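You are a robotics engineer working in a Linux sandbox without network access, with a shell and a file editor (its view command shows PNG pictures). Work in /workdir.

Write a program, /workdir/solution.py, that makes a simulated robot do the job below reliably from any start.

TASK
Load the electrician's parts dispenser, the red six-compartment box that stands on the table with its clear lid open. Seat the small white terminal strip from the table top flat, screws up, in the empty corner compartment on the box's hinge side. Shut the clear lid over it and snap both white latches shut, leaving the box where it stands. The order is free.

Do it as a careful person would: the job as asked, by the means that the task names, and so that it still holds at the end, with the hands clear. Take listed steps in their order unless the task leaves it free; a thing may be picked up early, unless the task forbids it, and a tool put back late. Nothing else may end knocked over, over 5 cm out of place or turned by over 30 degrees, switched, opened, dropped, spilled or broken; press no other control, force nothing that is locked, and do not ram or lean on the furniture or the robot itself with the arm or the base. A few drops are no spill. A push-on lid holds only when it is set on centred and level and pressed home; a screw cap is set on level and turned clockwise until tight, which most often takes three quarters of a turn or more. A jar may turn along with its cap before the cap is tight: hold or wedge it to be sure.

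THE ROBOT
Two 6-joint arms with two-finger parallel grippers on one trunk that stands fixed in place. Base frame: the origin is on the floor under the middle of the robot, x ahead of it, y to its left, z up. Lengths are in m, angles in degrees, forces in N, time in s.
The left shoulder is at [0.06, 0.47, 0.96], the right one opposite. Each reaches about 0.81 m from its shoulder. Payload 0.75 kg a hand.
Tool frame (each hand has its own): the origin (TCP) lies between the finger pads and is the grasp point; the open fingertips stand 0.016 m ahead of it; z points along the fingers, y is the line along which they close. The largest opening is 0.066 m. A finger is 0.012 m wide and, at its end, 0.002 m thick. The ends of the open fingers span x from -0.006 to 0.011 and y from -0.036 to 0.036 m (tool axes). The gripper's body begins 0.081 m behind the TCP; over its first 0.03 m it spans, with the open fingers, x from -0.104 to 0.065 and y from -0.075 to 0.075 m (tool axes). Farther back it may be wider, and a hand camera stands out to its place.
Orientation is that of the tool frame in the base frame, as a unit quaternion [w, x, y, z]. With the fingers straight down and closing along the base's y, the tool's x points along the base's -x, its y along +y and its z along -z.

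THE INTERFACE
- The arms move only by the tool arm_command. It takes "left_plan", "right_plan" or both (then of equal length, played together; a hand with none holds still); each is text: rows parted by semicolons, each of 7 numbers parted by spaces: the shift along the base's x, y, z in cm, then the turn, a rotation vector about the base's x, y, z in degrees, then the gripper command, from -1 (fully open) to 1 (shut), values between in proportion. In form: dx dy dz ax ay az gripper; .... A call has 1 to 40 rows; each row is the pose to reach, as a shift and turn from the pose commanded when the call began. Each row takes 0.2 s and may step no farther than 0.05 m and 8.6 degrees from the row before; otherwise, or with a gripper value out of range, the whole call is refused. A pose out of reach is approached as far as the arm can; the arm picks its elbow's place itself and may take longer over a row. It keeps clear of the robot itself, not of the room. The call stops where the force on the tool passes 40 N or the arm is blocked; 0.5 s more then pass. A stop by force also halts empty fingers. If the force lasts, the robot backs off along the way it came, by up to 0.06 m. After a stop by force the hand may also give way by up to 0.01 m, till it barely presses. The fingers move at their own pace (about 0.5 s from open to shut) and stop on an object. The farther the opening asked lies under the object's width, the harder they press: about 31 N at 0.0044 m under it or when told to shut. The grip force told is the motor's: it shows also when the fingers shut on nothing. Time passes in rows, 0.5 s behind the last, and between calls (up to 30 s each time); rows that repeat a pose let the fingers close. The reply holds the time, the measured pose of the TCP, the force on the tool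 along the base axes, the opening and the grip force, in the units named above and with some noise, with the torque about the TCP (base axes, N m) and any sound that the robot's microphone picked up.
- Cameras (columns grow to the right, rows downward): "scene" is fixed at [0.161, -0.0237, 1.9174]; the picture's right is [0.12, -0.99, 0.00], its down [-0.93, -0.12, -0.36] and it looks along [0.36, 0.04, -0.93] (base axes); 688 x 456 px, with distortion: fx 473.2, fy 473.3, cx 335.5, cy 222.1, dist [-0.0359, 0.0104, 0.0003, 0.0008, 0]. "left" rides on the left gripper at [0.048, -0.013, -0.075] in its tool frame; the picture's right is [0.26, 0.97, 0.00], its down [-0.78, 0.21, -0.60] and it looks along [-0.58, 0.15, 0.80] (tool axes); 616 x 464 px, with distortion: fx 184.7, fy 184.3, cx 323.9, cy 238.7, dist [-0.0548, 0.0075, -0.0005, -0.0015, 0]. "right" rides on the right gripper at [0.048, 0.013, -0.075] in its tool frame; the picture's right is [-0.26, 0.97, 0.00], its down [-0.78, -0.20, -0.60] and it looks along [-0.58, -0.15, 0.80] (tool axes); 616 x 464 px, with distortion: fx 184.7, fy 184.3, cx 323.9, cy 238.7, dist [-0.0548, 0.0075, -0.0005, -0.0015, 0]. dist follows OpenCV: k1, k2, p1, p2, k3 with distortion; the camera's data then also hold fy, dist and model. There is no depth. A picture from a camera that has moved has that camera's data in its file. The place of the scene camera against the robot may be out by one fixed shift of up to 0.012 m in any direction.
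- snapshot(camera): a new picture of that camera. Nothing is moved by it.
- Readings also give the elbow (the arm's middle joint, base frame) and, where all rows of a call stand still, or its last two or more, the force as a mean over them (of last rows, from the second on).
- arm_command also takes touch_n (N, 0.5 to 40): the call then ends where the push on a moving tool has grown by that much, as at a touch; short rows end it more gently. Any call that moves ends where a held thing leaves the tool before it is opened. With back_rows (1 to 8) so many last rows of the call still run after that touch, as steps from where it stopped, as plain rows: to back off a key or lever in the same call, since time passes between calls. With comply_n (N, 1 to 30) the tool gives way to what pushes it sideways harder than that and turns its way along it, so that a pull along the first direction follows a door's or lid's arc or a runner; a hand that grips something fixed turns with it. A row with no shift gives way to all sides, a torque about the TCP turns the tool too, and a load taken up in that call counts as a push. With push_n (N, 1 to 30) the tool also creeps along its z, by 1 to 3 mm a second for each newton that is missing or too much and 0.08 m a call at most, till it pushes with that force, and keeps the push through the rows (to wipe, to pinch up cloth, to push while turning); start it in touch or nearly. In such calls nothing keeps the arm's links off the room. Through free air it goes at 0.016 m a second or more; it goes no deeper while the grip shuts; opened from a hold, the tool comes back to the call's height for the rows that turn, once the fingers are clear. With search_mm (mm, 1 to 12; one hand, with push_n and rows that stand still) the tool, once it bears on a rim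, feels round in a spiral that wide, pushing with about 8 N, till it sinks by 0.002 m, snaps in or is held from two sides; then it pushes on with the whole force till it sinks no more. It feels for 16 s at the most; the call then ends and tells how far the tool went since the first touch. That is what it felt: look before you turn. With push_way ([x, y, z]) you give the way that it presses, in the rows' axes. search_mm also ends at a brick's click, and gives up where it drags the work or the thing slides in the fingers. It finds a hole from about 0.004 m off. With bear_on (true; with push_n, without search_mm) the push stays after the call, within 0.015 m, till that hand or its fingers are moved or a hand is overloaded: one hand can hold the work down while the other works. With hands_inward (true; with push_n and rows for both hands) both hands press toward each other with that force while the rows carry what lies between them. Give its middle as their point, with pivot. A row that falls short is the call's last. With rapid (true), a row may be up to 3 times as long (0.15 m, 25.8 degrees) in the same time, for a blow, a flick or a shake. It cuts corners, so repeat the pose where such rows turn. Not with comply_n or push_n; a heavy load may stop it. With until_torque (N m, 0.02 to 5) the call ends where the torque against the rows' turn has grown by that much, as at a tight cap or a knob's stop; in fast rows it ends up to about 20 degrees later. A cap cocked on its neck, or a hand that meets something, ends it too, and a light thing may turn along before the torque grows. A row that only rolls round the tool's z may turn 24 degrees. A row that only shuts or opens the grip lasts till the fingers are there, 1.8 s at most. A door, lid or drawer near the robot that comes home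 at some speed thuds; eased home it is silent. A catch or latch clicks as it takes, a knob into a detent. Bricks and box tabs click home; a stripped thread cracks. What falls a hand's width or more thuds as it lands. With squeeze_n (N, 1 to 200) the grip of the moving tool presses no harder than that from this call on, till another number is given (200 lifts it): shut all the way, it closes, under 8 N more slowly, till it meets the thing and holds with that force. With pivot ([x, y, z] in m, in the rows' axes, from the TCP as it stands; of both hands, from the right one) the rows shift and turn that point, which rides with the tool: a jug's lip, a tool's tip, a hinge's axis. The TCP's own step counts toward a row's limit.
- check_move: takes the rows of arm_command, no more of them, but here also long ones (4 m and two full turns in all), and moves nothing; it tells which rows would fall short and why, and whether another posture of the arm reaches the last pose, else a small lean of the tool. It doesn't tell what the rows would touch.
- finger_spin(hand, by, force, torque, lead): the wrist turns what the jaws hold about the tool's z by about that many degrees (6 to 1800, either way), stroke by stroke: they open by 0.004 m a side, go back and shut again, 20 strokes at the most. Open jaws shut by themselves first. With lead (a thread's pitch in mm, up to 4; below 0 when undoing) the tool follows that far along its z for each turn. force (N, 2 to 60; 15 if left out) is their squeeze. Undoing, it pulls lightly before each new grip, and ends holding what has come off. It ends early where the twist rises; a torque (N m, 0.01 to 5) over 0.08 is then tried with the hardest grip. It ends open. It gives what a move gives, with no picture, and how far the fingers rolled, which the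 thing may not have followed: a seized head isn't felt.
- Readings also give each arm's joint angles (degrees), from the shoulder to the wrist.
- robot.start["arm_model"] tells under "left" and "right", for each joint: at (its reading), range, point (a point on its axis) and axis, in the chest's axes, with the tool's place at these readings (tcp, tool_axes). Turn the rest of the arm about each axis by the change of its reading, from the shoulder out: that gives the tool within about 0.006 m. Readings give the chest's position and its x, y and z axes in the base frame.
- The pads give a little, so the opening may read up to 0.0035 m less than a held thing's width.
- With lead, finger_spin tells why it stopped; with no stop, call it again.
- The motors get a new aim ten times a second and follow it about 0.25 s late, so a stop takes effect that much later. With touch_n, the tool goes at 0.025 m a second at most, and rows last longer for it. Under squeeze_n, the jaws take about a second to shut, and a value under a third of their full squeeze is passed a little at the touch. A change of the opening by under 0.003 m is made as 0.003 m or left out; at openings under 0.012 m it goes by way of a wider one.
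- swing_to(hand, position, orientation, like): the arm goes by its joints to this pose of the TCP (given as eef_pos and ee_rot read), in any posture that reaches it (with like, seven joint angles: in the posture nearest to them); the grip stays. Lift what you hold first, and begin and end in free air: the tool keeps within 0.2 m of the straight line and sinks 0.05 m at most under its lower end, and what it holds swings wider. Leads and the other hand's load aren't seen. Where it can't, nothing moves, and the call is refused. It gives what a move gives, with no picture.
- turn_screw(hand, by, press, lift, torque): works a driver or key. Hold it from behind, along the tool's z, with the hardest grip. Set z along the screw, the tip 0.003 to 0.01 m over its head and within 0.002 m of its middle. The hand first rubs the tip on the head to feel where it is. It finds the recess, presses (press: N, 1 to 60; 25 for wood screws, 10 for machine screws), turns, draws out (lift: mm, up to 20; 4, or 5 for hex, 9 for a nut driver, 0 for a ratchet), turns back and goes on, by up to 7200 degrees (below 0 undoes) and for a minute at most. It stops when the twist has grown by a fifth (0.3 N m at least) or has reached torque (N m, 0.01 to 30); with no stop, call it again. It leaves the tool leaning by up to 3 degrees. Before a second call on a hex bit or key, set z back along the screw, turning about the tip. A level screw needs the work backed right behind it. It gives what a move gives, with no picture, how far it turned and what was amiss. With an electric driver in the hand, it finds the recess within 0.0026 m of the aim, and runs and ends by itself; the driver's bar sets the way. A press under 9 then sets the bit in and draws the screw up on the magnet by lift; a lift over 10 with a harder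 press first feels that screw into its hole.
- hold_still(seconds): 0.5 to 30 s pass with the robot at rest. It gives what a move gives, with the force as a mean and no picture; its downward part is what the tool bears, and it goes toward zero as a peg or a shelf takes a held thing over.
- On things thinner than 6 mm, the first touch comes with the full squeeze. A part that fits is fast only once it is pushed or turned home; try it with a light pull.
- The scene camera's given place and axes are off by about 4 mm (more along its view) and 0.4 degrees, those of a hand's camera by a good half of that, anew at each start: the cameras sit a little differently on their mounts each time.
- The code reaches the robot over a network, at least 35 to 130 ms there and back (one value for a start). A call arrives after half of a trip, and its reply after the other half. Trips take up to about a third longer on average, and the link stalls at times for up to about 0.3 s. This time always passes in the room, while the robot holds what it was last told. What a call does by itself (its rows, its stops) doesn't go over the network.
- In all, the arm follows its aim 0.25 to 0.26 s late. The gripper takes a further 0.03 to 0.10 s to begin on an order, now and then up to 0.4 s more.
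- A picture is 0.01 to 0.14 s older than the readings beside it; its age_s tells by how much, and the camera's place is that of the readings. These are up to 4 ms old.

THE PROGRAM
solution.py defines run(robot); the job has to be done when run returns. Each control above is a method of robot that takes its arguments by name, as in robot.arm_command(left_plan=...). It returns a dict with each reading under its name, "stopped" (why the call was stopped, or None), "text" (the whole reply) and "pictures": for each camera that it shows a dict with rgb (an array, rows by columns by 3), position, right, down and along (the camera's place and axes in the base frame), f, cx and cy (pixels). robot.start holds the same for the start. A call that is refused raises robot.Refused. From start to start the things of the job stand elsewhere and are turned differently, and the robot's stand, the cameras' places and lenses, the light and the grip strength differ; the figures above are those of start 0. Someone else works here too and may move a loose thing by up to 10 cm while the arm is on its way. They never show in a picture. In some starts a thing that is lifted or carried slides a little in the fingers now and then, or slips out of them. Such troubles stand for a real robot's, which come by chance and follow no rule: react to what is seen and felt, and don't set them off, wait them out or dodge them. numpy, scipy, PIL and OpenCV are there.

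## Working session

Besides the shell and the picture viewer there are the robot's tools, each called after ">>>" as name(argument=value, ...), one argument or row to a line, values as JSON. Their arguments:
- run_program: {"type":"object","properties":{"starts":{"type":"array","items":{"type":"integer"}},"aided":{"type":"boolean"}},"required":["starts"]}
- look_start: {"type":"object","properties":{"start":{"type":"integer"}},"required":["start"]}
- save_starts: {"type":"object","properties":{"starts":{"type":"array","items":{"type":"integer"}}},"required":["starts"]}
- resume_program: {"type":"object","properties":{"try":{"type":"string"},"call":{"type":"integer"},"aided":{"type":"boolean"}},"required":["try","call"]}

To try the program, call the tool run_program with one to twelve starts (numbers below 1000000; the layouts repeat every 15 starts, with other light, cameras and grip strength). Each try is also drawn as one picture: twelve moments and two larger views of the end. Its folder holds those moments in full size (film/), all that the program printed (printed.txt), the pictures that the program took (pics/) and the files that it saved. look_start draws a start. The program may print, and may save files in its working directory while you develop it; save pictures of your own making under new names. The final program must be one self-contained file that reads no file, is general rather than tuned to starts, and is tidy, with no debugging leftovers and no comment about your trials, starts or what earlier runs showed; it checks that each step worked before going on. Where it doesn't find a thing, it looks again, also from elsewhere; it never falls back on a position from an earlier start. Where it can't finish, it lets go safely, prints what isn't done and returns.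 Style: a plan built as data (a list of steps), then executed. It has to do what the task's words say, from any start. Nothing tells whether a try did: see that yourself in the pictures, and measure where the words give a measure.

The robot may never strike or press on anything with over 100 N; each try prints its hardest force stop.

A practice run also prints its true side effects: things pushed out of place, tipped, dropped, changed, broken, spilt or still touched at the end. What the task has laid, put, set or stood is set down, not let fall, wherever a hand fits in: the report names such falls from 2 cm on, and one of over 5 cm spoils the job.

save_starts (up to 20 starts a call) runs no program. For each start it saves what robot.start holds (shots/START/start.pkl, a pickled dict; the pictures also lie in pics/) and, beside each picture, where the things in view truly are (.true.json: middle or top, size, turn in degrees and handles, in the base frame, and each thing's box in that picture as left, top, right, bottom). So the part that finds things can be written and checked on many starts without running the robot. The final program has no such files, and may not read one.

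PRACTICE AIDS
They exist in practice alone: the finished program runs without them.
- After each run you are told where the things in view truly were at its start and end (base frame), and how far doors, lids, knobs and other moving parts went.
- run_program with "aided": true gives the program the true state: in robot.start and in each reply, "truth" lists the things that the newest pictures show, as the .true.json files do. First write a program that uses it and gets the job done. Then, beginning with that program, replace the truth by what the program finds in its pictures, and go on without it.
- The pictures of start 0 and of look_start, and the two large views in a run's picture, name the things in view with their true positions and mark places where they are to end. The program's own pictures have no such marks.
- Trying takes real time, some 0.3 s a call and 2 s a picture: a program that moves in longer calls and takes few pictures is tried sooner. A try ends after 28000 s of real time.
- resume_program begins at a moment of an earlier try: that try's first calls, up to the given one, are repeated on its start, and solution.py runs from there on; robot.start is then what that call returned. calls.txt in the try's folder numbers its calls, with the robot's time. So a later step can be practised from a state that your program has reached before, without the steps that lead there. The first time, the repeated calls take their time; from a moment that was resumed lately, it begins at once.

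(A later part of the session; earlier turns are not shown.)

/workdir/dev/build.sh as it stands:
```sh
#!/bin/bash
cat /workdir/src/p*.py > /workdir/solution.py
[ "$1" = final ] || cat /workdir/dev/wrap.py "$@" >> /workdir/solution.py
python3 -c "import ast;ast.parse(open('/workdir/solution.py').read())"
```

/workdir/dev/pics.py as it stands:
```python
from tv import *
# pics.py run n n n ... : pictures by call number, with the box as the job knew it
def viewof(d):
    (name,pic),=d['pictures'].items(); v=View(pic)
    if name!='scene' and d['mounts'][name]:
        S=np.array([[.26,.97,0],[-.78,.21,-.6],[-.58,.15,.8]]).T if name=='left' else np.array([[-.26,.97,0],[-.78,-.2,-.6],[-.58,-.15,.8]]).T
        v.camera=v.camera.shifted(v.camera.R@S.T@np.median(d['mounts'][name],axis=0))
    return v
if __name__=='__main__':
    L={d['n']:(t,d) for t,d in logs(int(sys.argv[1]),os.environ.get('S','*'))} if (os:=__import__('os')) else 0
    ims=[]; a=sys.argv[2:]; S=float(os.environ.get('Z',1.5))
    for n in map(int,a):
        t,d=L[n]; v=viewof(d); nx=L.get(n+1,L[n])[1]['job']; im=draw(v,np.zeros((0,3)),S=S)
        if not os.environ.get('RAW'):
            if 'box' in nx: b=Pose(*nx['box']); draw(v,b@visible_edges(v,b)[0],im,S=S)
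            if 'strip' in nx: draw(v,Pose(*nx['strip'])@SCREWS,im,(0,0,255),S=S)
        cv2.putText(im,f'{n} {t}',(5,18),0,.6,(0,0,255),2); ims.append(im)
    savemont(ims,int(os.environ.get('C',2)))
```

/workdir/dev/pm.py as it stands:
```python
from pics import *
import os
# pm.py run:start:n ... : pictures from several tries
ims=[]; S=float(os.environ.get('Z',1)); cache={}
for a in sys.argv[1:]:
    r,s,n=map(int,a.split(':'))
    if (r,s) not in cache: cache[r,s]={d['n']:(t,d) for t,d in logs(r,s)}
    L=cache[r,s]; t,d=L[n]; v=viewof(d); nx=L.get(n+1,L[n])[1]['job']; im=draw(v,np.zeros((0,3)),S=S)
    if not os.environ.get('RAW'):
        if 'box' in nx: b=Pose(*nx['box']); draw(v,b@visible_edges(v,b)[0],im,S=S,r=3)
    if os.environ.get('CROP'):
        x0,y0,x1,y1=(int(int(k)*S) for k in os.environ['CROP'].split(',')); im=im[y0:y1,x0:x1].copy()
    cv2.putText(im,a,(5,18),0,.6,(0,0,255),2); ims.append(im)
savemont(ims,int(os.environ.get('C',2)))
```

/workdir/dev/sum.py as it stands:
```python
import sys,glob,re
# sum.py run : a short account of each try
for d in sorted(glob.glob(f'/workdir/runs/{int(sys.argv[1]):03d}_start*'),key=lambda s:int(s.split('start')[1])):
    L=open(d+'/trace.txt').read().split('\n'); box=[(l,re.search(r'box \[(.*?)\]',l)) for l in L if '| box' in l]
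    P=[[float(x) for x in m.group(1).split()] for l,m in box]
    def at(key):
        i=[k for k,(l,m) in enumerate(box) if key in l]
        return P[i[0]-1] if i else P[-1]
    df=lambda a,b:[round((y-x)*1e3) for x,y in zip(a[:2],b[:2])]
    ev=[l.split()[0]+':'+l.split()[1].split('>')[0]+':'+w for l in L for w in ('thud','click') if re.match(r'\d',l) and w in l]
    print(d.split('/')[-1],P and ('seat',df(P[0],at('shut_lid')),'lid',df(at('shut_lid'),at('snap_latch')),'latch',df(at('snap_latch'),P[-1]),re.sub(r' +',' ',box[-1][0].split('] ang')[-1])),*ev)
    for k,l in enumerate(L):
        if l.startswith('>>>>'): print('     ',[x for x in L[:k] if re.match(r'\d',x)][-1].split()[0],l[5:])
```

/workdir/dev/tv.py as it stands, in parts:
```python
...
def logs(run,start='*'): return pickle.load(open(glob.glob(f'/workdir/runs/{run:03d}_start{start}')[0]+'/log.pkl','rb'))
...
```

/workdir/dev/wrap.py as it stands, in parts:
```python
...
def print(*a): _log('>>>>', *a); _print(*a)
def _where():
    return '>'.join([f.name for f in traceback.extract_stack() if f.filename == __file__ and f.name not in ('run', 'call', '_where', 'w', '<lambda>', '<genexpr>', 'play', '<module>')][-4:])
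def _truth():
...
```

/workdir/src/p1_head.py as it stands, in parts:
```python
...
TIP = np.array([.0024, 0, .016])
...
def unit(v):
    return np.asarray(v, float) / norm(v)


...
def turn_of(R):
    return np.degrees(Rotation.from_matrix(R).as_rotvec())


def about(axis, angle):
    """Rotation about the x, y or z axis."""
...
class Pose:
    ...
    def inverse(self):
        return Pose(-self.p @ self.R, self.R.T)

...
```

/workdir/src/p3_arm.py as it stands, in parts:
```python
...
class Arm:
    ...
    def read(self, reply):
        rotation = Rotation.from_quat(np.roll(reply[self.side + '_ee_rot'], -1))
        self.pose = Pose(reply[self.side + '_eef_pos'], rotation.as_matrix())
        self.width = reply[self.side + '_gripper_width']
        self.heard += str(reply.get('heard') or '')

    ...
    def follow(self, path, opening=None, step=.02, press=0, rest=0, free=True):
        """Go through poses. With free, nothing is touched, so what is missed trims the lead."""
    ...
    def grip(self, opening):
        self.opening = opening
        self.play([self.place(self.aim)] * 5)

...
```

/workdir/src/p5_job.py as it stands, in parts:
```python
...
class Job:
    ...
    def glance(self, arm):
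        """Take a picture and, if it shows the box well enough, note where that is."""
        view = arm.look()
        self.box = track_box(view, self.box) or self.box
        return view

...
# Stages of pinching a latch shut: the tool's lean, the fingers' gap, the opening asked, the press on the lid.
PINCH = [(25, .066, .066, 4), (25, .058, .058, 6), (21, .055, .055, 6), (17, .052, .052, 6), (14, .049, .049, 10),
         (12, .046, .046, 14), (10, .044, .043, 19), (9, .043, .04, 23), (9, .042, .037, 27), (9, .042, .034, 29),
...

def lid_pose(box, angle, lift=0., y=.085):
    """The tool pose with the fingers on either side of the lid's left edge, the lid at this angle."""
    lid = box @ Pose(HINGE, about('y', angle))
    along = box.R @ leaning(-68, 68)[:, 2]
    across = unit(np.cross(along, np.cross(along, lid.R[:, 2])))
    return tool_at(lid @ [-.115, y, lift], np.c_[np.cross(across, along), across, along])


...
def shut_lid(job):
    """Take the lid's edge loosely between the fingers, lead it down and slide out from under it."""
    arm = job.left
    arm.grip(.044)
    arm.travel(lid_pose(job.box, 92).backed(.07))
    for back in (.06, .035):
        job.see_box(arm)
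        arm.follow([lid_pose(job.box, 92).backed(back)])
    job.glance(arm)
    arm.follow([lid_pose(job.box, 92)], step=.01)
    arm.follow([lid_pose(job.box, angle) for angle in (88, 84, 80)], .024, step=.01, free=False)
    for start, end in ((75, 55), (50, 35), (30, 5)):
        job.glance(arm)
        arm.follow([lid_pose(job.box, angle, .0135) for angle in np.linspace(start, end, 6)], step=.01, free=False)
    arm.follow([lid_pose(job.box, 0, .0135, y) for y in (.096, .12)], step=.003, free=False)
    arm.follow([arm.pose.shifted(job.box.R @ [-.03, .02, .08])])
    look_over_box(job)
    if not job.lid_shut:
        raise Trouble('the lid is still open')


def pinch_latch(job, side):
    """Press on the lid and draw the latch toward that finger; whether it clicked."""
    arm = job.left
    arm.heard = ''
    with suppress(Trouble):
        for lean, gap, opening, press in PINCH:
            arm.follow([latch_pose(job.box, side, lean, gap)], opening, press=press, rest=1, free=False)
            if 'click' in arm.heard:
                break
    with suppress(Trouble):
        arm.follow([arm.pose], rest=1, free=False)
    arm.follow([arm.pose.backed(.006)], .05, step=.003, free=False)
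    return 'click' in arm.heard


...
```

>>> run_program(
  starts=[0,4,8,9,10],
  aided=true,
)

```text
start 0: the program ran to its end; ended at 292 s after 221 calls; force stops 2, the hardest at 40 N; side effects: none; picture: runs/022_start0/film.png
truly, at the start (base frame, m): terminal strip middle [0.432, -0.13, 0.887], turned -64.0 degrees; empty corner of the wiring compartment box top [0.616, 0.059, 0.888], turned -90.0 degrees; wiring compartment box lid middle [0.67, 0.124, 0.995], turned to 91.9 degrees (shut 0.0, open 92.0); wiring compartment box left latch middle [0.498, 0.185, 0.928], turned to 45.5 degrees (shut 0.0, open 80.0); wiring compartment box right latch middle [0.499, 0.061, 0.928], turned to 45.3 degrees (shut 0.0, open 80.0); voltage pen switch middle [0.498, 0.322, 0.903], slid to 0.0 (shut 0.0, open 0.01); voltage pen middle [0.51, 0.281, 0.889], turned -74.0 degrees; cartridge fuse middle [0.548, 0.126, 0.899], turned -87.0 degrees; wire connector middle [0.553, 0.055, 0.9], turned -97.0 degrees; wiring compartment box middle [0.583, 0.124, 0.908], turned -90.0 degrees; cartridge fuse middle [0.617, 0.186, 0.892], turned -88.0 degrees; wire connector middle [0.617, 0.12, 0.893], turned -86.0 degrees
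truly, at the end (base frame, m): terminal strip middle [0.628, 0.05, 0.893], turned -34.0 degrees; empty corner of the wiring compartment box top [0.627, 0.057, 0.886], turned -88.0 degrees; wiring compartment box lid middle [0.59, 0.118, 0.931], turned to -0.0 degrees (shut 0.0, open 92.0); wiring compartment box left latch middle [0.514, 0.177, 0.931], turned to 0.0 degrees (shut 0.0, open 80.0); wiring compartment box right latch middle [0.518, 0.054, 0.924], turned to 0.0 degrees (shut 0.0, open 80.0); voltage pen switch middle [0.496, 0.327, 0.908], slid to 0.0 (shut 0.0, open 0.01); voltage pen middle [0.508, 0.286, 0.892], turned -73.0 degrees; cartridge fuse middle [0.556, 0.12, 0.894], turned -87.0 degrees; wiring compartment box middle [0.591, 0.119, 0.906], turned -88.0 degrees; wire connector middle [0.563, 0.046, 0.891], turned -95.0 degrees; cartridge fuse middle [0.624, 0.182, 0.897], turned -84.0 degrees
truly, parts that move: wiring compartment box lid turns from 0 (shut) to 92 (open) degrees: 91.9 at the start, -0 to 92 on the way, -0 at the end; wiring compartment box left latch turns from 0 (shut) to 80 (open) degrees: 45.5 at the start, -0 to 45.9 on the way, 0 at the end; wiring compartment box right latch turns from 0 (shut) to 80 (open) degrees: 45.3 at the start, -0 to 45.4 on the way, 0 at the end; voltage pen switch slides from 0 (shut) to 10 (open) mm: 0 at the start, 0 to 0 on the way, 0 at the end; cross-line laser switch slides from 0 (shut) to 24 (open) mm: 0 at the start, 0 to 0 on the way, 0 at the end; socket parts drawer slides from 0 (shut) to 372 (open) mm: 0 at the start, 0 to 0 on the way, 0 at the end; pipe bender lever turns from 0 (shut) to 100 (open) degrees: 0 at the start, 0 to 0 on the way, 0 at the end; last length of the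 pipe in the bender turns from 0 (shut) to 30 (open) degrees: 0 at the start, 0 to 0 on the way, 0 at the end
Could not snap the right latch: the latch has not taken.
Could not snap the right latch: the latch has not taken.
Done: the strip is seated, the lid is shut and both latches have clicked.

start 4: the program ran to its end; ended at 298 s after 201 calls; force stops 0; side effects: none; picture: runs/022_start4/film.png
truly, at the start (base frame, m): terminal strip middle [0.538, -0.114, 0.887], turned 38.0 degrees; empty corner of the wiring compartment box top [0.566, 0.059, 0.888], turned -90.0 degrees; wiring compartment box lid middle [0.62, 0.124, 0.995], turned to 91.9 degrees (shut 0.0, open 92.0); wiring compartment box left latch middle [0.448, 0.185, 0.928], turned to 45.5 degrees (shut 0.0, open 80.0); wiring compartment box right latch middle [0.449, 0.061, 0.928], turned to 45.3 degrees (shut 0.0, open 80.0); cartridge fuse middle [0.498, 0.126, 0.899], turned -87.0 degrees; wire connector middle [0.503, 0.055, 0.9], turned -97.0 degrees; voltage pen switch middle [0.448, 0.322, 0.903], slid to 0.0 (shut 0.0, open 0.01); voltage pen middle [0.46, 0.281, 0.889], turned -74.0 degrees; wiring compartment box middle [0.533, 0.124, 0.908], turned -90.0 degrees; wire connector middle [0.567, 0.12, 0.893], turned -86.0 degrees; cartridge fuse middle [0.567, 0.186, 0.892], turned -88.0 degrees
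truly, at the end (base frame, m): terminal strip middle [0.575, 0.045, 0.893], turned -31.0 degrees; empty corner of the wiring compartment box top [0.574, 0.051, 0.886], turned -88.0 degrees; wiring compartment box lid middle [0.537, 0.112, 0.931], turned to -0.0 degrees (shut 0.0, open 92.0); wiring compartment box left latch middle [0.462, 0.172, 0.931], turned to 0.0 degrees (shut 0.0, open 80.0); wiring compartment box right latch middle [0.465, 0.048, 0.924], turned to 0.0 degrees (shut 0.0, open 80.0); voltage pen switch middle [0.448, 0.323, 0.909], slid to 0.0 (shut 0.0, open 0.01); cartridge fuse middle [0.505, 0.115, 0.894], turned -84.0 degrees; voltage pen middle [0.46, 0.282, 0.893], turned -74.0 degrees; wire connector middle [0.509, 0.042, 0.891], turned -95.0 degrees; wiring compartment box middle [0.539, 0.114, 0.906], turned -88.0 degrees; wire connector middle [0.574, 0.11, 0.895], turned -84.0 degrees; cartridge fuse middle [0.576, 0.177, 0.897], turned -86.0 degrees
truly, parts that move: wiring compartment box lid turns from 0 (shut) to 92 (open) degrees: 91.9 at the start, -0 to 92 on the way, -0 at the end; wiring compartment box left latch turns from 0 (shut) to 80 (open) degrees: 45.5 at the start, -0 to 45.7 on the way, 0 at the end; wiring compartment box right latch turns from 0 (shut) to 80 (open) degrees: 45.3 at the start, -0 to 45.4 on the way, 0 at the end; voltage pen switch slides from 0 (shut) to 10 (open) mm: 0 at the start, 0 to 0 on the way, 0 at the end; pipe bender lever turns from 0 (shut) to 100 (open) degrees: 0 at the start, 0 to 0 on the way, 0 at the end; cross-line laser switch slides from 0 (shut) to 24 (open) mm: 0 at the start, 0 to 0 on the way, 0 at the end; socket parts drawer slides from 0 (shut) to 372 (open) mm: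 0 at the start, 0 to 0 on the way, 0 at the end; last length of the pipe in the bender turns from 0 (shut) to 30 (open) degrees: 0 at the start, 0 to 0 on the way, 0 at the end
Could not carry the strip: the left arm was stopped: stopped in row 3 (left hand): the held thing left the tool; the commanded pose is now the measured one.
Done: the strip is seated, the lid is shut and both latches have clicked.

start 8: the program ran to its end; ended at 254 s after 187 calls; force stops 1, the hardest at 40 N; side effects: none; picture: runs/022_start8/film.png
truly, at the start (base frame, m): terminal strip middle [0.554, -0.033, 0.887], turned 1.0 degrees; empty corner of the wiring compartment box top [0.566, 0.059, 0.888], turned -90.0 degrees; wiring compartment box lid middle [0.62, 0.124, 0.995], turned to 91.9 degrees (shut 0.0, open 92.0); wiring compartment box left latch middle [0.448, 0.185, 0.928], turned to 45.5 degrees (shut 0.0, open 80.0); wiring compartment box right latch middle [0.449, 0.061, 0.928], turned to 45.3 degrees (shut 0.0, open 80.0); voltage pen switch middle [0.448, 0.322, 0.903], slid to 0.0 (shut 0.0, open 0.01); voltage pen middle [0.46, 0.281, 0.889], turned -74.0 degrees; cartridge fuse middle [0.498, 0.126, 0.899], turned -87.0 degrees; wiring compartment box middle [0.533, 0.124, 0.908], turned -90.0 degrees; wire connector middle [0.503, 0.055, 0.9], turned -97.0 degrees; cartridge fuse middle [0.567, 0.186, 0.892], turned -88.0 degrees; wire connector middle [0.567, 0.12, 0.893], turned -86.0 degrees
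truly, at the end (base frame, m): terminal strip middle [0.565, 0.061, 0.893], turned -30.0 degrees; empty corner of the wiring compartment box top [0.565, 0.07, 0.886], turned -91.0 degrees; wiring compartment box lid middle [0.531, 0.134, 0.931], turned to -0.0 degrees (shut 0.0, open 92.0); wiring compartment box left latch middle [0.458, 0.197, 0.931], turned to 0.0 degrees (shut 0.0, open 80.0); wiring compartment box right latch middle [0.456, 0.073, 0.924], turned to 0.0 degrees (shut 0.0, open 80.0); voltage pen switch middle [0.446, 0.349, 0.91], slid to 0.0 (shut 0.0, open 0.01); voltage pen middle [0.456, 0.307, 0.893], turned -77.0 degrees; cartridge fuse middle [0.499, 0.138, 0.894], turned -90.0 degrees; wiring compartment box middle [0.532, 0.135, 0.906], turned -91.0 degrees; wire connector middle [0.5, 0.062, 0.891], turned -97.0 degrees; cartridge fuse middle [0.571, 0.198, 0.897], turned -88.0 degrees; wire connector middle [0.568, 0.129, 0.895], turned -89.0 degrees
truly, parts that move: wiring compartment box lid turns from 0 (shut) to 92 (open) degrees: 91.9 at the start, -0 to 92 on the way, -0 at the end; wiring compartment box left latch turns from 0 (shut) to 80 (open) degrees: 45.5 at the start, -0 to 45.8 on the way, 0 at the end; wiring compartment box right latch turns from 0 (shut) to 80 (open) degrees: 45.3 at the start, 0 to 45.5 on the way, 0 at the end; voltage pen switch slides from 0 (shut) to 10 (open) mm: 0 at the start, 0 to 0.1 on the way, 0 at the end; cross-line laser switch slides from 0 (shut) to 24 (open) mm: 0 at the start, 0 to 0 on the way, 0 at the end; socket parts drawer slides from 0 (shut) to 372 (open) mm: 0 at the start, 0 to 0 on the way, 0 at the end; pipe bender lever turns from 0 (shut) to 100 (open) degrees: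 0 at the start, 0 to 0 on the way, 0 at the end; last length of the pipe in the bender turns from 0 (shut) to 30 (open) degrees: 0 at the start, 0 to 0 on the way, 0 at the end
Done: the strip is seated, the lid is shut and both latches have clicked.

start 9: the program ran to its end; ended at 418 s after 299 calls; force stops 0; side effects: wiring box was pushed out of place; picture: runs/022_start9/film.png
truly, at the start (base frame, m): terminal strip middle [0.492, -0.152, 0.887], turned -125.0 degrees; empty corner of the wiring compartment box top [0.566, 0.009, 0.888], turned -90.0 degrees; wiring compartment box lid middle [0.62, 0.074, 0.995], turned to 91.9 degrees (shut 0.0, open 92.0); wiring compartment box left latch middle [0.448, 0.135, 0.928], turned to 45.5 degrees (shut 0.0, open 80.0); wiring compartment box right latch middle [0.449, 0.011, 0.928], turned to 45.3 degrees (shut 0.0, open 80.0); voltage pen switch middle [0.448, 0.272, 0.903], slid to 0.0 (shut 0.0, open 0.01); voltage pen middle [0.46, 0.231, 0.889], turned -74.0 degrees; cartridge fuse middle [0.498, 0.076, 0.899], turned -87.0 degrees; wire connector middle [0.503, 0.005, 0.9], turned -97.0 degrees; wiring compartment box middle [0.533, 0.074, 0.908], turned -90.0 degrees; cartridge fuse middle [0.567, 0.136, 0.892], turned -88.0 degrees; wire connector middle [0.567, 0.07, 0.893], turned -86.0 degrees
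truly, at the end (base frame, m): terminal strip middle [0.609, -0.026, 0.891], turned -38.0 degrees; empty corner of the wiring compartment box top [0.608, -0.024, 0.884], turned -91.0 degrees; wiring compartment box lid middle [0.574, 0.041, 0.925], turned to -0.0 degrees (shut 0.0, open 92.0); wiring compartment box left latch middle [0.501, 0.105, 0.922], turned to 0.0 degrees (shut 0.0, open 80.0); wiring compartment box right latch middle [0.499, -0.019, 0.922], turned to 0.0 degrees (shut 0.0, open 80.0); voltage pen switch middle [0.446, 0.276, 0.903], slid to 0.0 (shut 0.0, open 0.01); voltage pen middle [0.458, 0.234, 0.889], turned -74.0 degrees; cartridge fuse middle [0.54, 0.044, 0.889], turned -88.0 degrees
truly, parts that move: wiring compartment box lid turns from 0 (shut) to 92 (open) degrees: 91.9 at the start, -0 to 92 on the way, -0 at the end; wiring compartment box left latch turns from 0 (shut) to 80 (open) degrees: 45.5 at the start, -0 to 45.7 on the way, 0 at the end; wiring compartment box right latch turns from 0 (shut) to 80 (open) degrees: 45.3 at the start, -0 to 45.4 on the way, 0 at the end; voltage pen switch slides from 0 (shut) to 10 (open) mm: 0 at the start, 0 to 0 on the way, 0 at the end; pipe bender lever turns from 0 (shut) to 100 (open) degrees: 0 at the start, 0 to 0 on the way, 0 at the end; cross-line laser switch slides from 0 (shut) to 24 (open) mm: 0 at the start, 0 to 0 on the way, 0 at the end; socket parts drawer slides from 0 (shut) to 372 (open) mm: 0 at the start, 0 to 0 on the way, 0 at the end; last length of the pipe in the bender turns from 0 (shut) to 30 (open) degrees: 0 at the start, 0 to 0 on the way, 0 at the end
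Could not snap the left latch: the latch has not taken.
Could not snap the left latch: the latch has not taken.
Could not snap the left latch: the latch has not taken.
Could not snap the left latch: the latch has not taken.
Done: the strip is seated, the lid is shut and both latches have clicked.

start 10: the program ran to its end; ended at 244 s after 168 calls; force stops 0; side effects: none; picture: runs/022_start10/film.png
truly, at the start (base frame, m): terminal strip middle [0.602, -0.081, 0.887], turned -162.0 degrees; empty corner of the wiring compartment box top [0.566, 0.009, 0.888], turned -90.0 degrees; wiring compartment box lid middle [0.62, 0.074, 0.995], turned to 91.9 degrees (shut 0.0, open 92.0); wiring compartment box left latch middle [0.448, 0.135, 0.928], turned to 45.5 degrees (shut 0.0, open 80.0); wiring compartment box right latch middle [0.449, 0.011, 0.928], turned to 45.3 degrees (shut 0.0, open 80.0); voltage pen switch middle [0.448, 0.272, 0.903], slid to 0.0 (shut 0.0, open 0.01); voltage pen middle [0.46, 0.231, 0.889], turned -74.0 degrees; cartridge fuse middle [0.498, 0.076, 0.899], turned -87.0 degrees; wiring compartment box middle [0.533, 0.074, 0.908], turned -90.0 degrees; wire connector middle [0.503, 0.005, 0.9], turned -97.0 degrees; cartridge fuse middle [0.567, 0.136, 0.892], turned -88.0 degrees; wire connector middle [0.567, 0.07, 0.893], turned -86.0 degrees
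truly, at the end (base frame, m): terminal strip middle [0.567, -0.008, 0.893], turned 147.0 degrees; empty corner of the wiring compartment box top [0.567, -0.002, 0.886], turned -88.0 degrees; wiring compartment box lid middle [0.53, 0.06, 0.929], turned to -0.0 degrees (shut 0.0, open 92.0); wiring compartment box left latch middle [0.454, 0.12, 0.929], turned to 0.0 degrees (shut 0.0, open 80.0); wiring compartment box right latch middle [0.458, -0.004, 0.924], turned to 0.0 degrees (shut 0.0, open 80.0); voltage pen switch middle [0.448, 0.27, 0.92], slid to 0.0 (shut 0.0, open 0.01); voltage pen middle [0.459, 0.232, 0.898], turned -74.0 degrees; cartridge fuse middle [0.497, 0.062, 0.893], turned -85.0 degrees; wiring compartment box middle [0.531, 0.061, 0.905], turned -88.0 degrees; cartridge fuse middle [0.565, 0.124, 0.895], turned -84.0 degrees; wire connector middle [0.503, -0.01, 0.891], turned -94.0 degrees; wire connector middle [0.566, 0.057, 0.893], turned -84.0 degrees
truly, parts that move: wiring compartment box lid turns from 0 (shut) to 92 (open) degrees: 91.9 at the start, -0 to 91.9 on the way, -0 at the end; wiring compartment box left latch turns from 0 (shut) to 80 (open) degrees: 45.5 at the start, -0 to 45.9 on the way, 0 at the end; wiring compartment box right latch turns from 0 (shut) to 80 (open) degrees: 45.3 at the start, -0 to 45.6 on the way, 0 at the end; voltage pen switch slides from 0 (shut) to 10 (open) mm: 0 at the start, 0 to 0 on the way, 0 at the end; pipe bender lever turns from 0 (shut) to 100 (open) degrees: 0 at the start, 0 to 0 on the way, 0 at the end; cross-line laser switch slides from 0 (shut) to 24 (open) mm: 0 at the start, 0 to 0 on the way, 0 at the end; socket parts drawer slides from 0 (shut) to 372 (open)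 mm: 0 at the start, 0 to 0 on the way, 0 at the end; last length of the pipe in the bender turns from 0 (shut) to 30 (open) degrees: 0 at the start, 0 to 0 on the way, 0 at the end
Done: the strip is seated, the lid is shut and both latches have clicked.
```

```bash
cd /workdir/dev; python3 sum.py 22; cat > lat.py <<'E'
from tv import *
# lat.py run start [from to]: the pinches, compactly
def boxof(T):
    l,r,lid=(T['wiring compartment box '+n] for n in ('left latch','right latch','lid'))
    Y=unit(np.array(l['pivot'])-r['pivot']); m=(np.array(l['pivot'])+r['pivot'])/2; d=np.array(lid['pivot'])-m
    X=unit(d-Y*(d@Y)); R=np.c_[X,Y,np.cross(X,Y)]@about('y',7.9); return Pose(m+R@[.0695,0,.018],R),(lid['now'],r['now'],l['now'])
if __name__=='__main__':
  a=[int(x) for x in sys.argv[1:]]; T={}; lo,hi=(a[2:]+[0,999])[:2] if len(a)>2 else (0,999)
  for t,d in logs(a[0],a[1]):
    for x in d.get('truth') or []: T[x['name']]=x
    if 'pinch_latch' in t and lo<=d['n']<=hi:
        B,ang=boxof(T)
        print(d['n'],'w%.1f g%.0f'%(d['left_gripper_width']*1e3,d['left_gripper_force']),'F',[round(x) for x in d['left_contact_force']],'tcp',[round(x*1e3) for x in d['left_eef_pos']],'box',(B.p*1e3).round().astype(int).tolist(),turn_of(B.R).round().astype(int).tolist(),'ang',round(ang[1]),round(ang[2]),d.get('heard') or '','STOP' if d['stopped'] else '')
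E
python3 lat.py 22 9 | head -58 | tail -45
```

```text
022_start0 ('seat', [0, -1], 'lid', [-5, 0], 'latch', [11, -4], ' -0.0,0.0,0.0 strip [0.628 0.05 0.893] inbox [ 34. -71. -30.] y-34.0 t3') 109:attempt:thud 189:attempt:click 213:attempt:click
      134 Could not snap the right latch: the latch has not taken.
      163 Could not snap the right latch: the latch has not taken.
      221 Done: the strip is seated, the lid is shut and both latches have clicked.
022_start4 ('seat', [0, 5], 'lid', [-4, -3], 'latch', [7, -13], ' -0.0,0.0,0.0 strip [0.575 0.045 0.893] inbox [ 34. -70. -30.] y-31.0 t3') 146:attempt:thud 168:attempt:click 193:attempt:click
      62 Could not carry the strip: the left arm was stopped: stopped in row 3 (left hand): the held thing left the tool; the commanded pose is now the measured one.
      201 Done: the strip is seated, the lid is shut and both latches have clicked.
022_start8 ('seat', [-2, 4], 'lid', [-12, 19], 'latch', [11, -12], ' -0.0,0.0,0.0 strip [0.565 0.061 0.893] inbox [ 34. -74. -30.] y-30.0 t3') 134:attempt:thud 156:attempt:click 179:attempt:click
      187 Done: the strip is seated, the lid is shut and both latches have clicked.
022_start9 ('seat', [-2, 6], 'lid', [-5, -6], 'latch', [47, -32], ' -0.0,0.0,0.0 strip [ 0.609 -0.026 0.891] inbox [ 35. -67. -31.] y-38.0 t0') 119:attempt:thud 142:attempt:click 292:attempt:click
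      170 Could not snap the left latch: the latch has not taken.
      201 Could not snap the left latch: the latch has not taken.
      232 Could not snap the left latch: the latch has not taken.
      263 Could not snap the left latch: the latch has not taken.
      299 Done: the strip is seated, the lid is shut and both latches have clicked.
022_start10 ('seat', [-6, 8], 'lid', [-3, -4], 'latch', [4, -16], ' -0.0,0.0,0.0 strip [ 0.567 -0.008 0.893] inbox [ 33. -71. -30.] y147.0 t2') 113:attempt:thud 135:attempt:click 161:attempt:click
      168 Done: the strip is seated, the lid is shut and both latches have clicked.
158 w59.2 g2 F [-10, 6, 7] tcp [450, 131, 938] box [532, 67, 926] [2, 0, 2] ang 0 43  
159 w55.6 g2 F [-11, 7, 6] tcp [452, 131, 940] box [532, 67, 926] [2, 0, 2] ang 0 33  
160 w52.8 g2 F [-10, 7, 5] tcp [454, 131, 943] box [532, 67, 926] [2, 0, 2] ang 0 25  
161 w49.6 g2 F [-10, 6, 11] tcp [455, 131, 944] box [532, 68, 926] [2, 0, 3] ang 0 17  
162 w46.4 g2 F [-9, 5, 14] tcp [456, 131, 945] box [531, 67, 926] [2, 0, 2] ang 0 8  
163 w45.2 g7 F [-12, 5, 18] tcp [457, 132, 946] box [531, 68, 926] [2, 0, 3] ang 0 7  
164 w44.8 g12 F [-12, 6, 21] tcp [458, 132, 946] box [531, 68, 926] [2, 0, 3] ang 0 6  
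165 w43.6 g22 F [-6, 1, 28] tcp [457, 132, 946] box [531, 68, 926] [2, 0, 3] ang 0 6  
166 w43.6 g22 F [-7, 3, 32] tcp [458, 132, 946] box [531, 68, 926] [2, 0, 3] ang 0 6  
167 w43.6 g21 F [-6, 2, 32] tcp [458, 132, 946] box [531, 68, 926] [2, 0, 3] ang 0 6  
168 w31.2 g3 F [-8, 6, 3] tcp [461, 130, 948] box [541, 65, 926] [0, 3, 2] ang 0 7  
169 w50.0 g0 F [0, -2, -9] tcp [460, 131, 954] box [538, 62, 925] [2, 0, 2] ang 0 8  
188 w66.0 g0 F [-1, 2, 8] tcp [454, 123, 934] box [540, 60, 925] [2, 0, 3] ang 0 8  
189 w58.4 g1 F [-8, 4, 6] tcp [456, 123, 931] box [538, 59, 922] [0, 0, 3] ang 0 8  
190 w56.0 g2 F [-10, 5, 4] tcp [456, 124, 933] box [538, 59, 922] [0, 0, 2] ang 0 8  
191 w52.0 g0 F [-12, 8, 5] tcp [458, 124, 936] box [537, 60, 922] [0, 0, 3] ang 0 8  
192 w49.2 g1 F [-10, 6, 8] tcp [460, 124, 937] box [537, 61, 922] [0, 0, 3] ang 0 8  
193 w47.2 g2 F [-10, 4, 11] tcp [461, 125, 938] box [537, 61, 922] [0, 0, 3] ang 0 8  
194 w45.2 g5 F [-10, 5, 16] tcp [462, 125, 939] box [536, 61, 922] [0, 0, 4] ang 0 8  
195 w44.4 g10 F [-11, 5, 20] tcp [462, 125, 939] box [536, 61, 922] [0, 0, 3] ang 0 7  
196 w43.2 g15 F [-10, 5, 27] tcp [462, 125, 939] box [536, 61, 922] [0, 0, 3] ang 0 6  
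197 w42.4 g23 F [-5, 3, 30] tcp [462, 125, 939] box [536, 61, 922] [0, 0, 4] ang 0 6  
198 w42.4 g23 F [-4, 3, 31] tcp [462, 125, 939] box [537, 61, 922] [0, 0, 3] ang 0 6  
199 w30.0 g0 F [-13, 9, -1] tcp [468, 122, 943] box [549, 57, 922] [0, 0, 1] ang 0 8  
200 w50.0 g0 F [8, -8, -6] tcp [468, 125, 948] box [549, 57, 922] [0, 0, 1] ang 0 8  
219 w66.0 g0 F [2, -2, 10] tcp [466, 118, 928] box [551, 55, 922] [0, 0, 1] ang 0 8  
220 w58.4 g0 F [-12, 7, 8] tcp [468, 119, 930] box [550, 56, 922] [0, 0, 2] ang 0 8  
221 w55.6 g0 F [-12, 7, 9] tcp [470, 119, 932] box [550, 56, 922] [0, 0, 2] ang 0 8  
222 w51.6 g1 F [-12, 8, 8] tcp [472, 120, 935] box [550, 55, 922] [0, 0, 2] ang 0 8  
223 w49.2 g1 F [-12, 8, 12] tcp [473, 120, 936] box [550, 55, 922] [0, 0, 2] ang 0 8  
224 w46.8 g2 F [-12, 7, 15] tcp [475, 120, 937] box [550, 55, 922] [0, 0, 2] ang 0 8  
225 w44.8 g5 F [-12, 6, 18] tcp [476, 121, 938] box [549, 56, 922] [0, 0, 2] ang 0 7  
226 w44.4 g10 F [-12, 7, 22] tcp [476, 121, 939] box [549, 56, 922] [0, 0, 2] ang 0 7  
227 w43.2 g15 F [-4, 2, 34] tcp [476, 121, 938] box [549, 56, 922] [0, 0, 2] ang 0 6  
228 w42.8 g24 F [-4, 4, 36] tcp [476, 121, 939] box [549, 56, 922] [0, 0, 2] ang 0 6  
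229 w42.8 g24 F [-3, 3, 35] tcp [476, 121, 939] box [549, 56, 922] [0, 0, 2] ang 0 6  
230 w32.0 g4 F [-14, 9, 1] tcp [479, 119, 940] box [558, 53, 922] [0, 0, 1] ang 0 7  
231 w50.0 g0 F [15, -11, -3] tcp [479, 123, 944] box [561, 51, 922] [0, 0, 0] ang 0 8  
250 w66.0 g0 F [-9, 7, 7] tcp [479, 116, 928] box [563, 49, 922] [0, 0, 0] ang 0 8  
251 w58.4 g0 F [-13, 8, 9] tcp [482, 116, 930] box [563, 48, 922] [0, 0, 0] ang 0 8  
252 w55.6 g1 F [-12, 6, 7] tcp [484, 116, 933] box [563, 48, 922] [0, 0, 0] ang 0 8  
253 w51.6 g1 F [-13, 8, 9] tcp [486, 116, 935] box [562, 49, 922] [0, 0, 0] ang 0 8  
254 w49.6 g2 F [-11, 6, 11] tcp [488, 116, 936] box [562, 49, 922] [0, 0, 0] ang 0 8  
255 w46.4 g2 F [-12, 6, 15] tcp [489, 117, 937] box [562, 49, 922] [0, 0, 1] ang 0 8  
256 w44.8 g4 F [-11, 6, 19] tcp [490, 117, 938] box [562, 49, 922] [0, 0, 1] ang 0 8  
```

```bash
cd /workdir/dev; python3 lat.py 22 9 280 299 | tail -7; python3 lat.py 22 0 | awk '$3!~/^g[0-9]$/ || /STOP/' ; python3 lat.py 22 8 | awk '$3!~/^g[0-9]$/ || /STOP/'; RAW=1 Z=3 CROP=250,90,460,290 C=3 python3 pm.py 19:1:117 19:1:126 19:1:153 19:1:173 19:1:182 22:9:155
```

```text
287 w45.6 g7 F [-13, 8, 18] tcp [500, 109, 938] box [571, 44, 922] [0, 0, 0] ang 0 7  
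288 w45.2 g13 F [-13, 8, 20] tcp [500, 110, 938] box [571, 44, 922] [0, 0, 0] ang 0 6  
289 w44.0 g17 F [0, -2, 32] tcp [500, 110, 938] box [570, 45, 922] [0, 0, 0] ang 0 6  
290 w43.6 g24 F [0, -1, 34] tcp [500, 110, 938] box [570, 45, 922] [0, 0, 0] ang 0 6  
291 w43.6 g24 F [-1, 0, 34] tcp [500, 110, 938] box [570, 45, 922] [0, 0, 0] ang 0 6  
292 w31.6 g3 F [-16, 11, 0] tcp [501, 109, 940] box [576, 42, 922] [0, 0, -1] ang 0 0 click 
293 w50.4 g0 F [17, -12, -2] tcp [499, 110, 944] box [576, 41, 922] [0, 0, -1] ang 0 0  
131 w42.7 g1 F [5, -4, 3] tcp [512, 67, 947] box [583, 122, 927] [3, 0, 0] ang 7 46  STOP
159 w43.2 g10 F [-20, 9, 23] tcp [516, 64, 946] box [585, 120, 927] [3, 0, 1] ang 6 46  
160 w43.9 g2 F [-2, 2, 0] tcp [517, 64, 947] box [586, 120, 927] [3, 0, 0] ang 8 46  STOP
188 w44.4 g14 F [-22, 10, 21] tcp [520, 63, 946] box [587, 119, 927] [3, 0, 1] ang 5 46  
189 w41.3 g13 F [-24, 12, 25] tcp [519, 63, 946] box [586, 119, 927] [3, 0, 0] ang 0 46 click 
211 w43.2 g10 F [-14, 1, 21] tcp [518, 186, 952] box [589, 120, 926] [2, 0, 2] ang 0 6  
212 w42.5 g17 F [-16, 1, 26] tcp [518, 187, 952] box [588, 120, 926] [2, 0, 2] ang 0 6  
213 w39.4 g15 F [-4, -2, 33] tcp [518, 187, 952] box [588, 121, 926] [2, 0, 2] ang 0 0 click 
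155 w40.9 g14 F [-18, 8, 28] tcp [456, 101, 938] box [525, 143, 927] [3, 0, -1] ang 6 46  
156 w40.6 g0 F [2, 0, 1] tcp [456, 101, 937] box [526, 143, 927] [3, 0, -2] ang 0 46 click STOP
178 w43.4 g10 F [-15, 4, 25] tcp [462, 213, 945] box [530, 137, 926] [1, 1, -1] ang 0 6  
```

View /tmp/m.png

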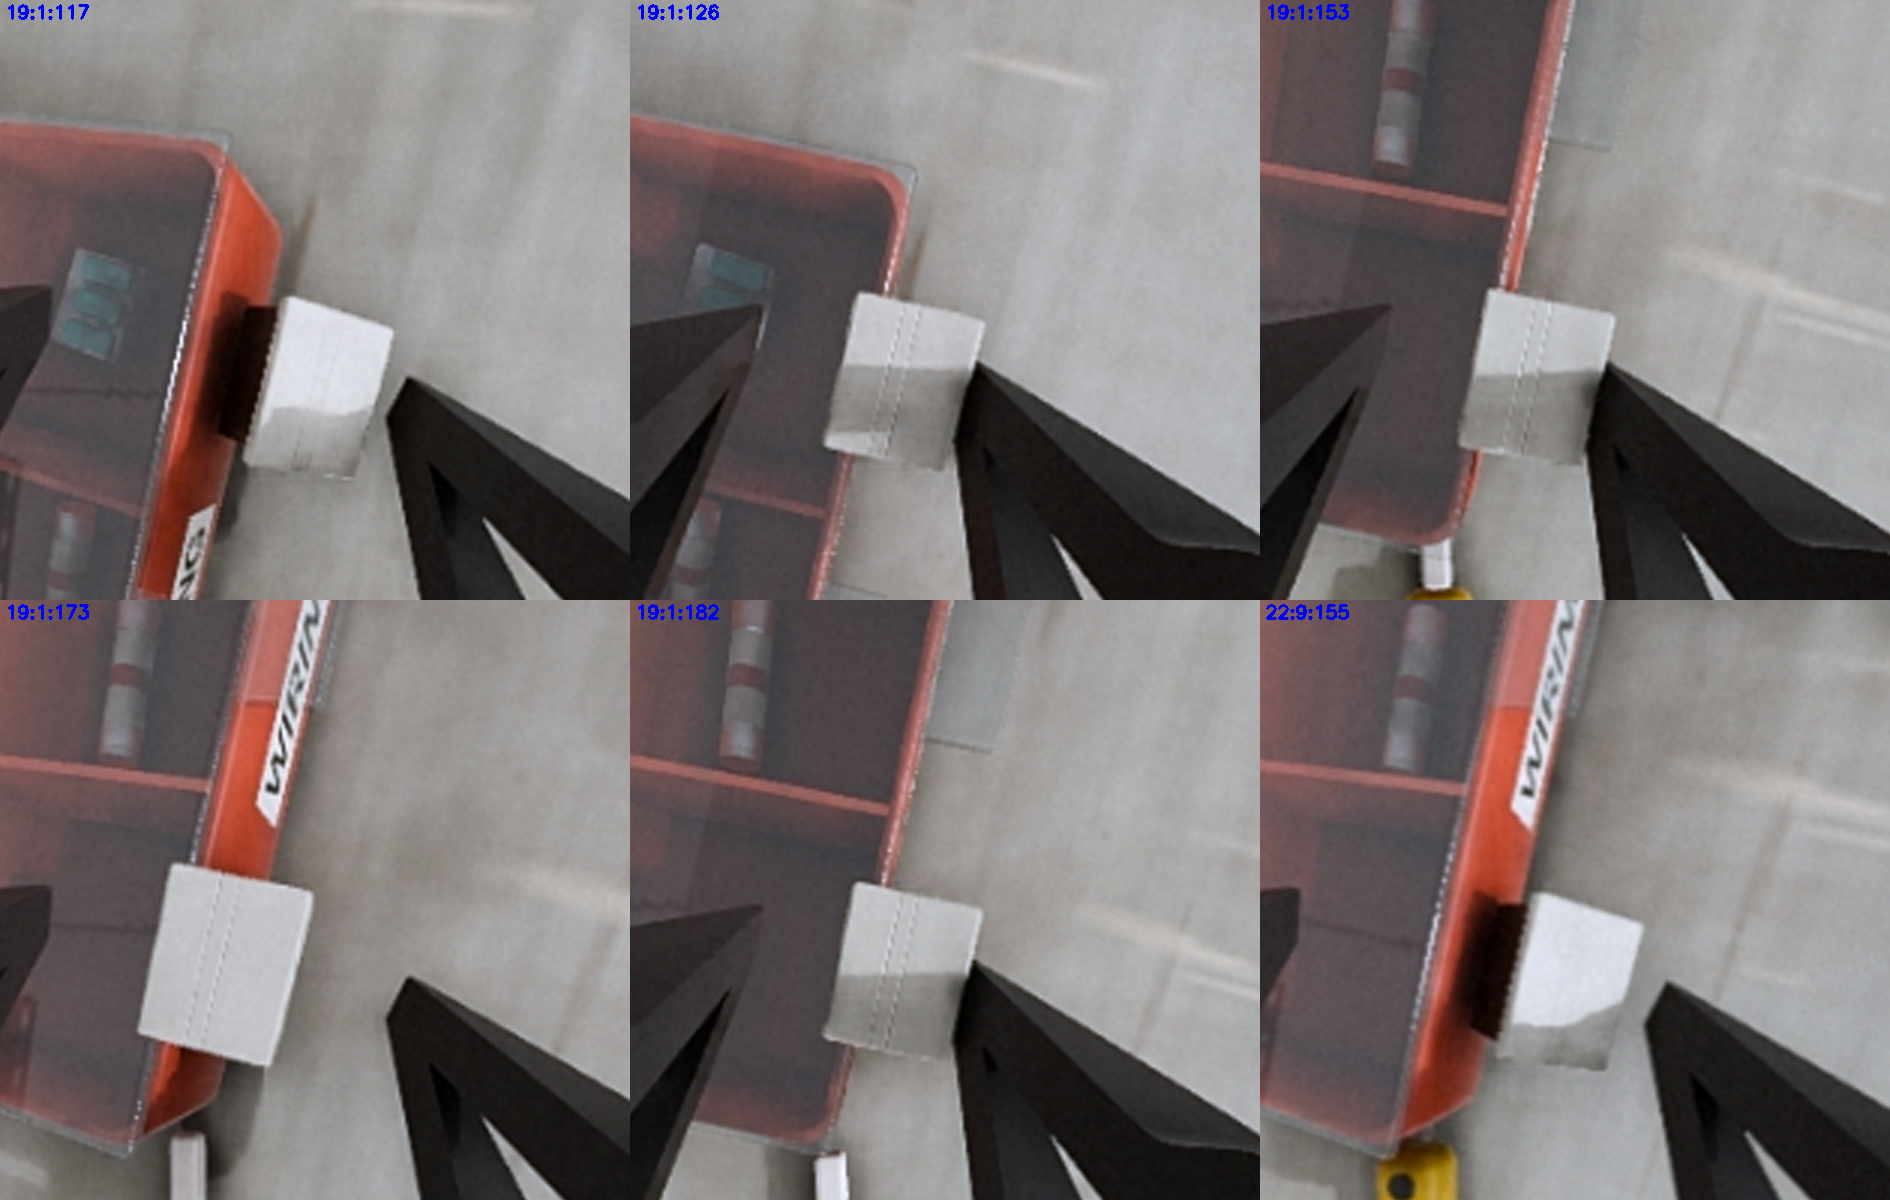

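```bash
cd /workdir/dev; sed -i "s/'<lambda>', '<genexpr>', 'play', '<module>'/'<lambda>', '<genexpr>', 'play', '<module>', 'attempt'/" wrap.py; cat > mv.py <<'E'
from lat import *
# mv.py run start key : how the box truly moves in a phase
r,s=int(sys.argv[1]),int(sys.argv[2]); T={}
for t,d in logs(r,s):
    for x in d.get('truth') or []: T[x['name']]=x
    if any(k in t for k in sys.argv[3:]) and 'left_plan' in d['kw']:
        B,ang=boxof(T); tcp=Pose(d['left_eef_pos'],Rotation.from_quat(np.roll(d['left_ee_rot'],-1)).as_matrix()); jb=Pose(*d['job']['box'])
        print(d['n'],'w%.0f'%(d['left_gripper_width']*1e3),'tip in seen box',((jb.inverse()@tcp@TIP)*1e3).round().astype(int).tolist(),'box',(B.p*1e3).round().astype(int).tolist(),turn_of(B.R).round().astype(int).tolist(),'lid',round(ang[0]),'strip',((B.inverse()@T['terminal strip']['centre'])*1e3).round().astype(int).tolist(),'pen',round(T['voltage pen']['centre'][1]*1e3),d.get('heard') or '','STOP' if d['stopped'] else '')
E
python3 mv.py 22 8 shut_lid;  python3 mv.py 22 0 shut_lid; python3 mv.py 22 10 seat_strip lower_into release | tail -14
```

```text
116 w44 tip in seen box [-100, -38, 61] box [534, 127, 928] [0, 5, -2] lid 92 strip [35, -72, -30] pen 282  
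121 w44 tip in seen box [54, 137, 133] box [534, 127, 928] [0, 5, -2] lid 92 strip [35, -72, -30] pen 282  
123 w44 tip in seen box [63, 116, 125] box [534, 127, 928] [0, 5, -2] lid 92 strip [35, -72, -30] pen 282  
125 w44 tip in seen box [74, 86, 117] box [534, 127, 928] [0, 5, -2] lid 92 strip [35, -72, -30] pen 282  
126 w24 tip in seen box [52, 85, 117] box [532, 125, 928] [2, 3, -2] lid 84 strip [36, -71, -29] pen 282  
128 w24 tip in seen box [17, 85, 107] box [530, 125, 927] [3, 1, -2] lid 67 strip [36, -73, -30] pen 282  
130 w24 tip in seen box [-15, 85, 84] box [530, 125, 927] [3, 1, -2] lid 47 strip [36, -73, -30] pen 282  
132 w24 tip in seen box [-41, 85, 25] box [529, 124, 928] [4, 0, -2] lid 7 strip [36, -72, -30] pen 282  
133 w23 tip in seen box [-46, 115, 16] box [527, 146, 928] [0, 5, -2] lid 2 strip [37, -72, -30] pen 302  
134 w24 tip in seen box [-74, 133, 100] box [522, 146, 928] [4, 0, -2] lid 0 strip [36, -72, -30] pen 305 thud 
138 w66 tip in seen box [-100, -34, 47] box [522, 146, 928] [4, 0, -2] lid 0 strip [36, -72, -30] pen 305  
92 w44 tip in seen box [-101, -28, 52] box [586, 122, 928] [0, 5, 0] lid 92 strip [36, -69, -30] pen 281  
97 w44 tip in seen box [55, 140, 137] box [586, 122, 928] [0, 5, 0] lid 92 strip [36, -69, -30] pen 281  
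99 w44 tip in seen box [62, 116, 128] box [586, 122, 928] [0, 5, 0] lid 92 strip [36, -69, -30] pen 281  
101 w44 tip in seen box [74, 86, 114] box [586, 122, 928] [0, 5, 0] lid 92 strip [36, -69, -30] pen 281  
102 w24 tip in seen box [51, 84, 116] box [583, 120, 928] [2, 2, 0] lid 86 strip [36, -69, -30] pen 281  
104 w24 tip in seen box [17, 86, 106] box [582, 120, 928] [4, 0, 0] lid 65 strip [37, -70, -30] pen 281  
106 w24 tip in seen box [-15, 84, 82] box [582, 119, 927] [3, 0, 0] lid 46 strip [37, -69, -31] pen 280  
108 w24 tip in seen box [-41, 84, 27] box [582, 119, 927] [3, 0, 0] lid 10 strip [37, -69, -31] pen 280  
109 w24 tip in seen box [-43, 120, 17] box [581, 122, 927] [3, 0, 0] lid 0 strip [37, -69, -31] pen 280 thud 
110 w24 tip in seen box [-70, 139, 99] box [581, 122, 927] [3, 0, 0] lid 0 strip [37, -69, -31] pen 280  
114 w66 tip in seen box [-100, -33, 45] box [581, 122, 927] [3, 0, 0] lid 0 strip [37, -69, -31] pen 280  
74 w17 tip in seen box [50, -78, 24] box [536, 73, 929] [0, 6, 0] lid 92 strip [37, -68, 13] pen 231  
75 w17 tip in seen box [49, -75, 12] box [536, 73, 929] [0, 6, 0] lid 92 strip [35, -65, 2] pen 231  
76 w17 tip in seen box [49, -76, 5] box [536, 73, 929] [0, 6, 0] lid 92 strip [35, -66, -5] pen 231  
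77 w17 tip in seen box [49, -77, 4] box [536, 73, 929] [0, 6, 0] lid 92 strip [36, -67, -5] pen 231  
79 w17 tip in seen box [48, -77, -1] box [536, 73, 929] [0, 6, 0] lid 92 strip [33, -67, -11] pen 231  
80 w17 tip in seen box [47, -76, -11] box [532, 71, 927] [3, 0, 0] lid 90 strip [35, -64, -20] pen 230  
81 w17 tip in seen box [49, -78, -10] box [534, 72, 928] [2, 3, 1] lid 90 strip [36, -68, -18] pen 230  
82 w17 tip in seen box [48, -77, -12] box [532, 71, 928] [3, 0, 0] lid 90 strip [34, -66, -20] pen 230  
83 w17 tip in seen box [48, -76, -14] box [532, 71, 928] [3, 0, 0] lid 90 strip [33, -65, -21] pen 230  
84 w17 tip in seen box [50, -78, -16] box [532, 71, 927] [3, 0, 0] lid 90 strip [35, -65, -22] pen 230  
85 w17 tip in seen box [48, -75, -17] box [531, 72, 927] [3, 0, 0] lid 90 strip [36, -65, -23] pen 230  
87 w17 tip in seen box [52, -75, -16] box [531, 73, 927] [3, 1, 0] lid 90 strip [36, -65, -23] pen 230  
88 w24 tip in seen box [53, -74, -18] box [533, 78, 928] [0, 5, 0] lid 92 strip [36, -68, -30] pen 231  
89 w25 tip in seen box [21, -48, 42] box [530, 81, 929] [0, 6, 0] lid 92 strip [36, -69, -30] pen 233  
```

```bash
cd /workdir/src; cat > ../dev/ed.py <<'E'
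def sub(f,a,b):
    f='/workdir/src/'+[n for n in __import__('os').listdir('/workdir/src') if n.startswith(f)][0]
    s=open(f).read(); assert s.count(a)==1,(f,s.count(a),a); open(f,'w').write(s.replace(a,b))
def between(f,a,b,new):
    f='/workdir/src/'+[n for n in __import__('os').listdir('/workdir/src') if n.startswith(f)][0]
    s=open(f).read(); i=s.index(a); j=s.index(b,i); open(f,'w').write(s[:i]+new+s[j:])
E
cd ../dev; python3 - <<'E'
from ed import *
between('p5','PINCH = [','\n\ndef lid_pose','''# The lean falls as the grip builds up, so that the outer finger also lifts the latch's tab.
PINCH = [(25, .066, .066, 4), (25, .058, .058, 6), (22, .054, .054, 6), (20, .05, .05, 8), (19, .046, .046, 11),
         (18, .043, .043, 14), (15, .042, .04, 16), (12, .042, .037, 17), (9, .042, .034, 18), (6, .042, .031, 19),
         (3, .042, .031, 19), (0, .042, .031, 19)]
''')
sub('p5','''    with suppress(Trouble):
        arm.follow([arm.pose], rest=1, free=False)
''','''    with suppress(Trouble):
        arm.grip(arm.width + .002)
        arm.follow([arm.pose], rest=1, free=False)
''')
sub('p5','''    for start, end in ((75, 55), (50, 35), (30, 5)):
        job.glance(arm)
        arm.follow([lid_pose(job.box, angle, .0135) for angle in np.linspace(start, end, 6)], step=.01, free=False)
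    arm.follow([lid_pose(job.box, 0, .0135, y) for y in (.096, .12)], step=.003, free=False)
''','''    for start, end in ((75, 55), (50, 35), (30, 6)):
        arm.follow([lid_pose(job.box, angle, .0135) for angle in np.linspace(start, end, 6)], step=.01, free=False)
        job.glance(arm)
    arm.follow([lid_pose(job.box, 0, .016, y) for y in (.096, .125)], step=.003, free=False)
''')
sub('p5','''.024, step=.01, free=False)
''','''.024, step=.01, free=False)
    job.glance(arm)
''')
E
./build.sh
```

```text
(no output)
```

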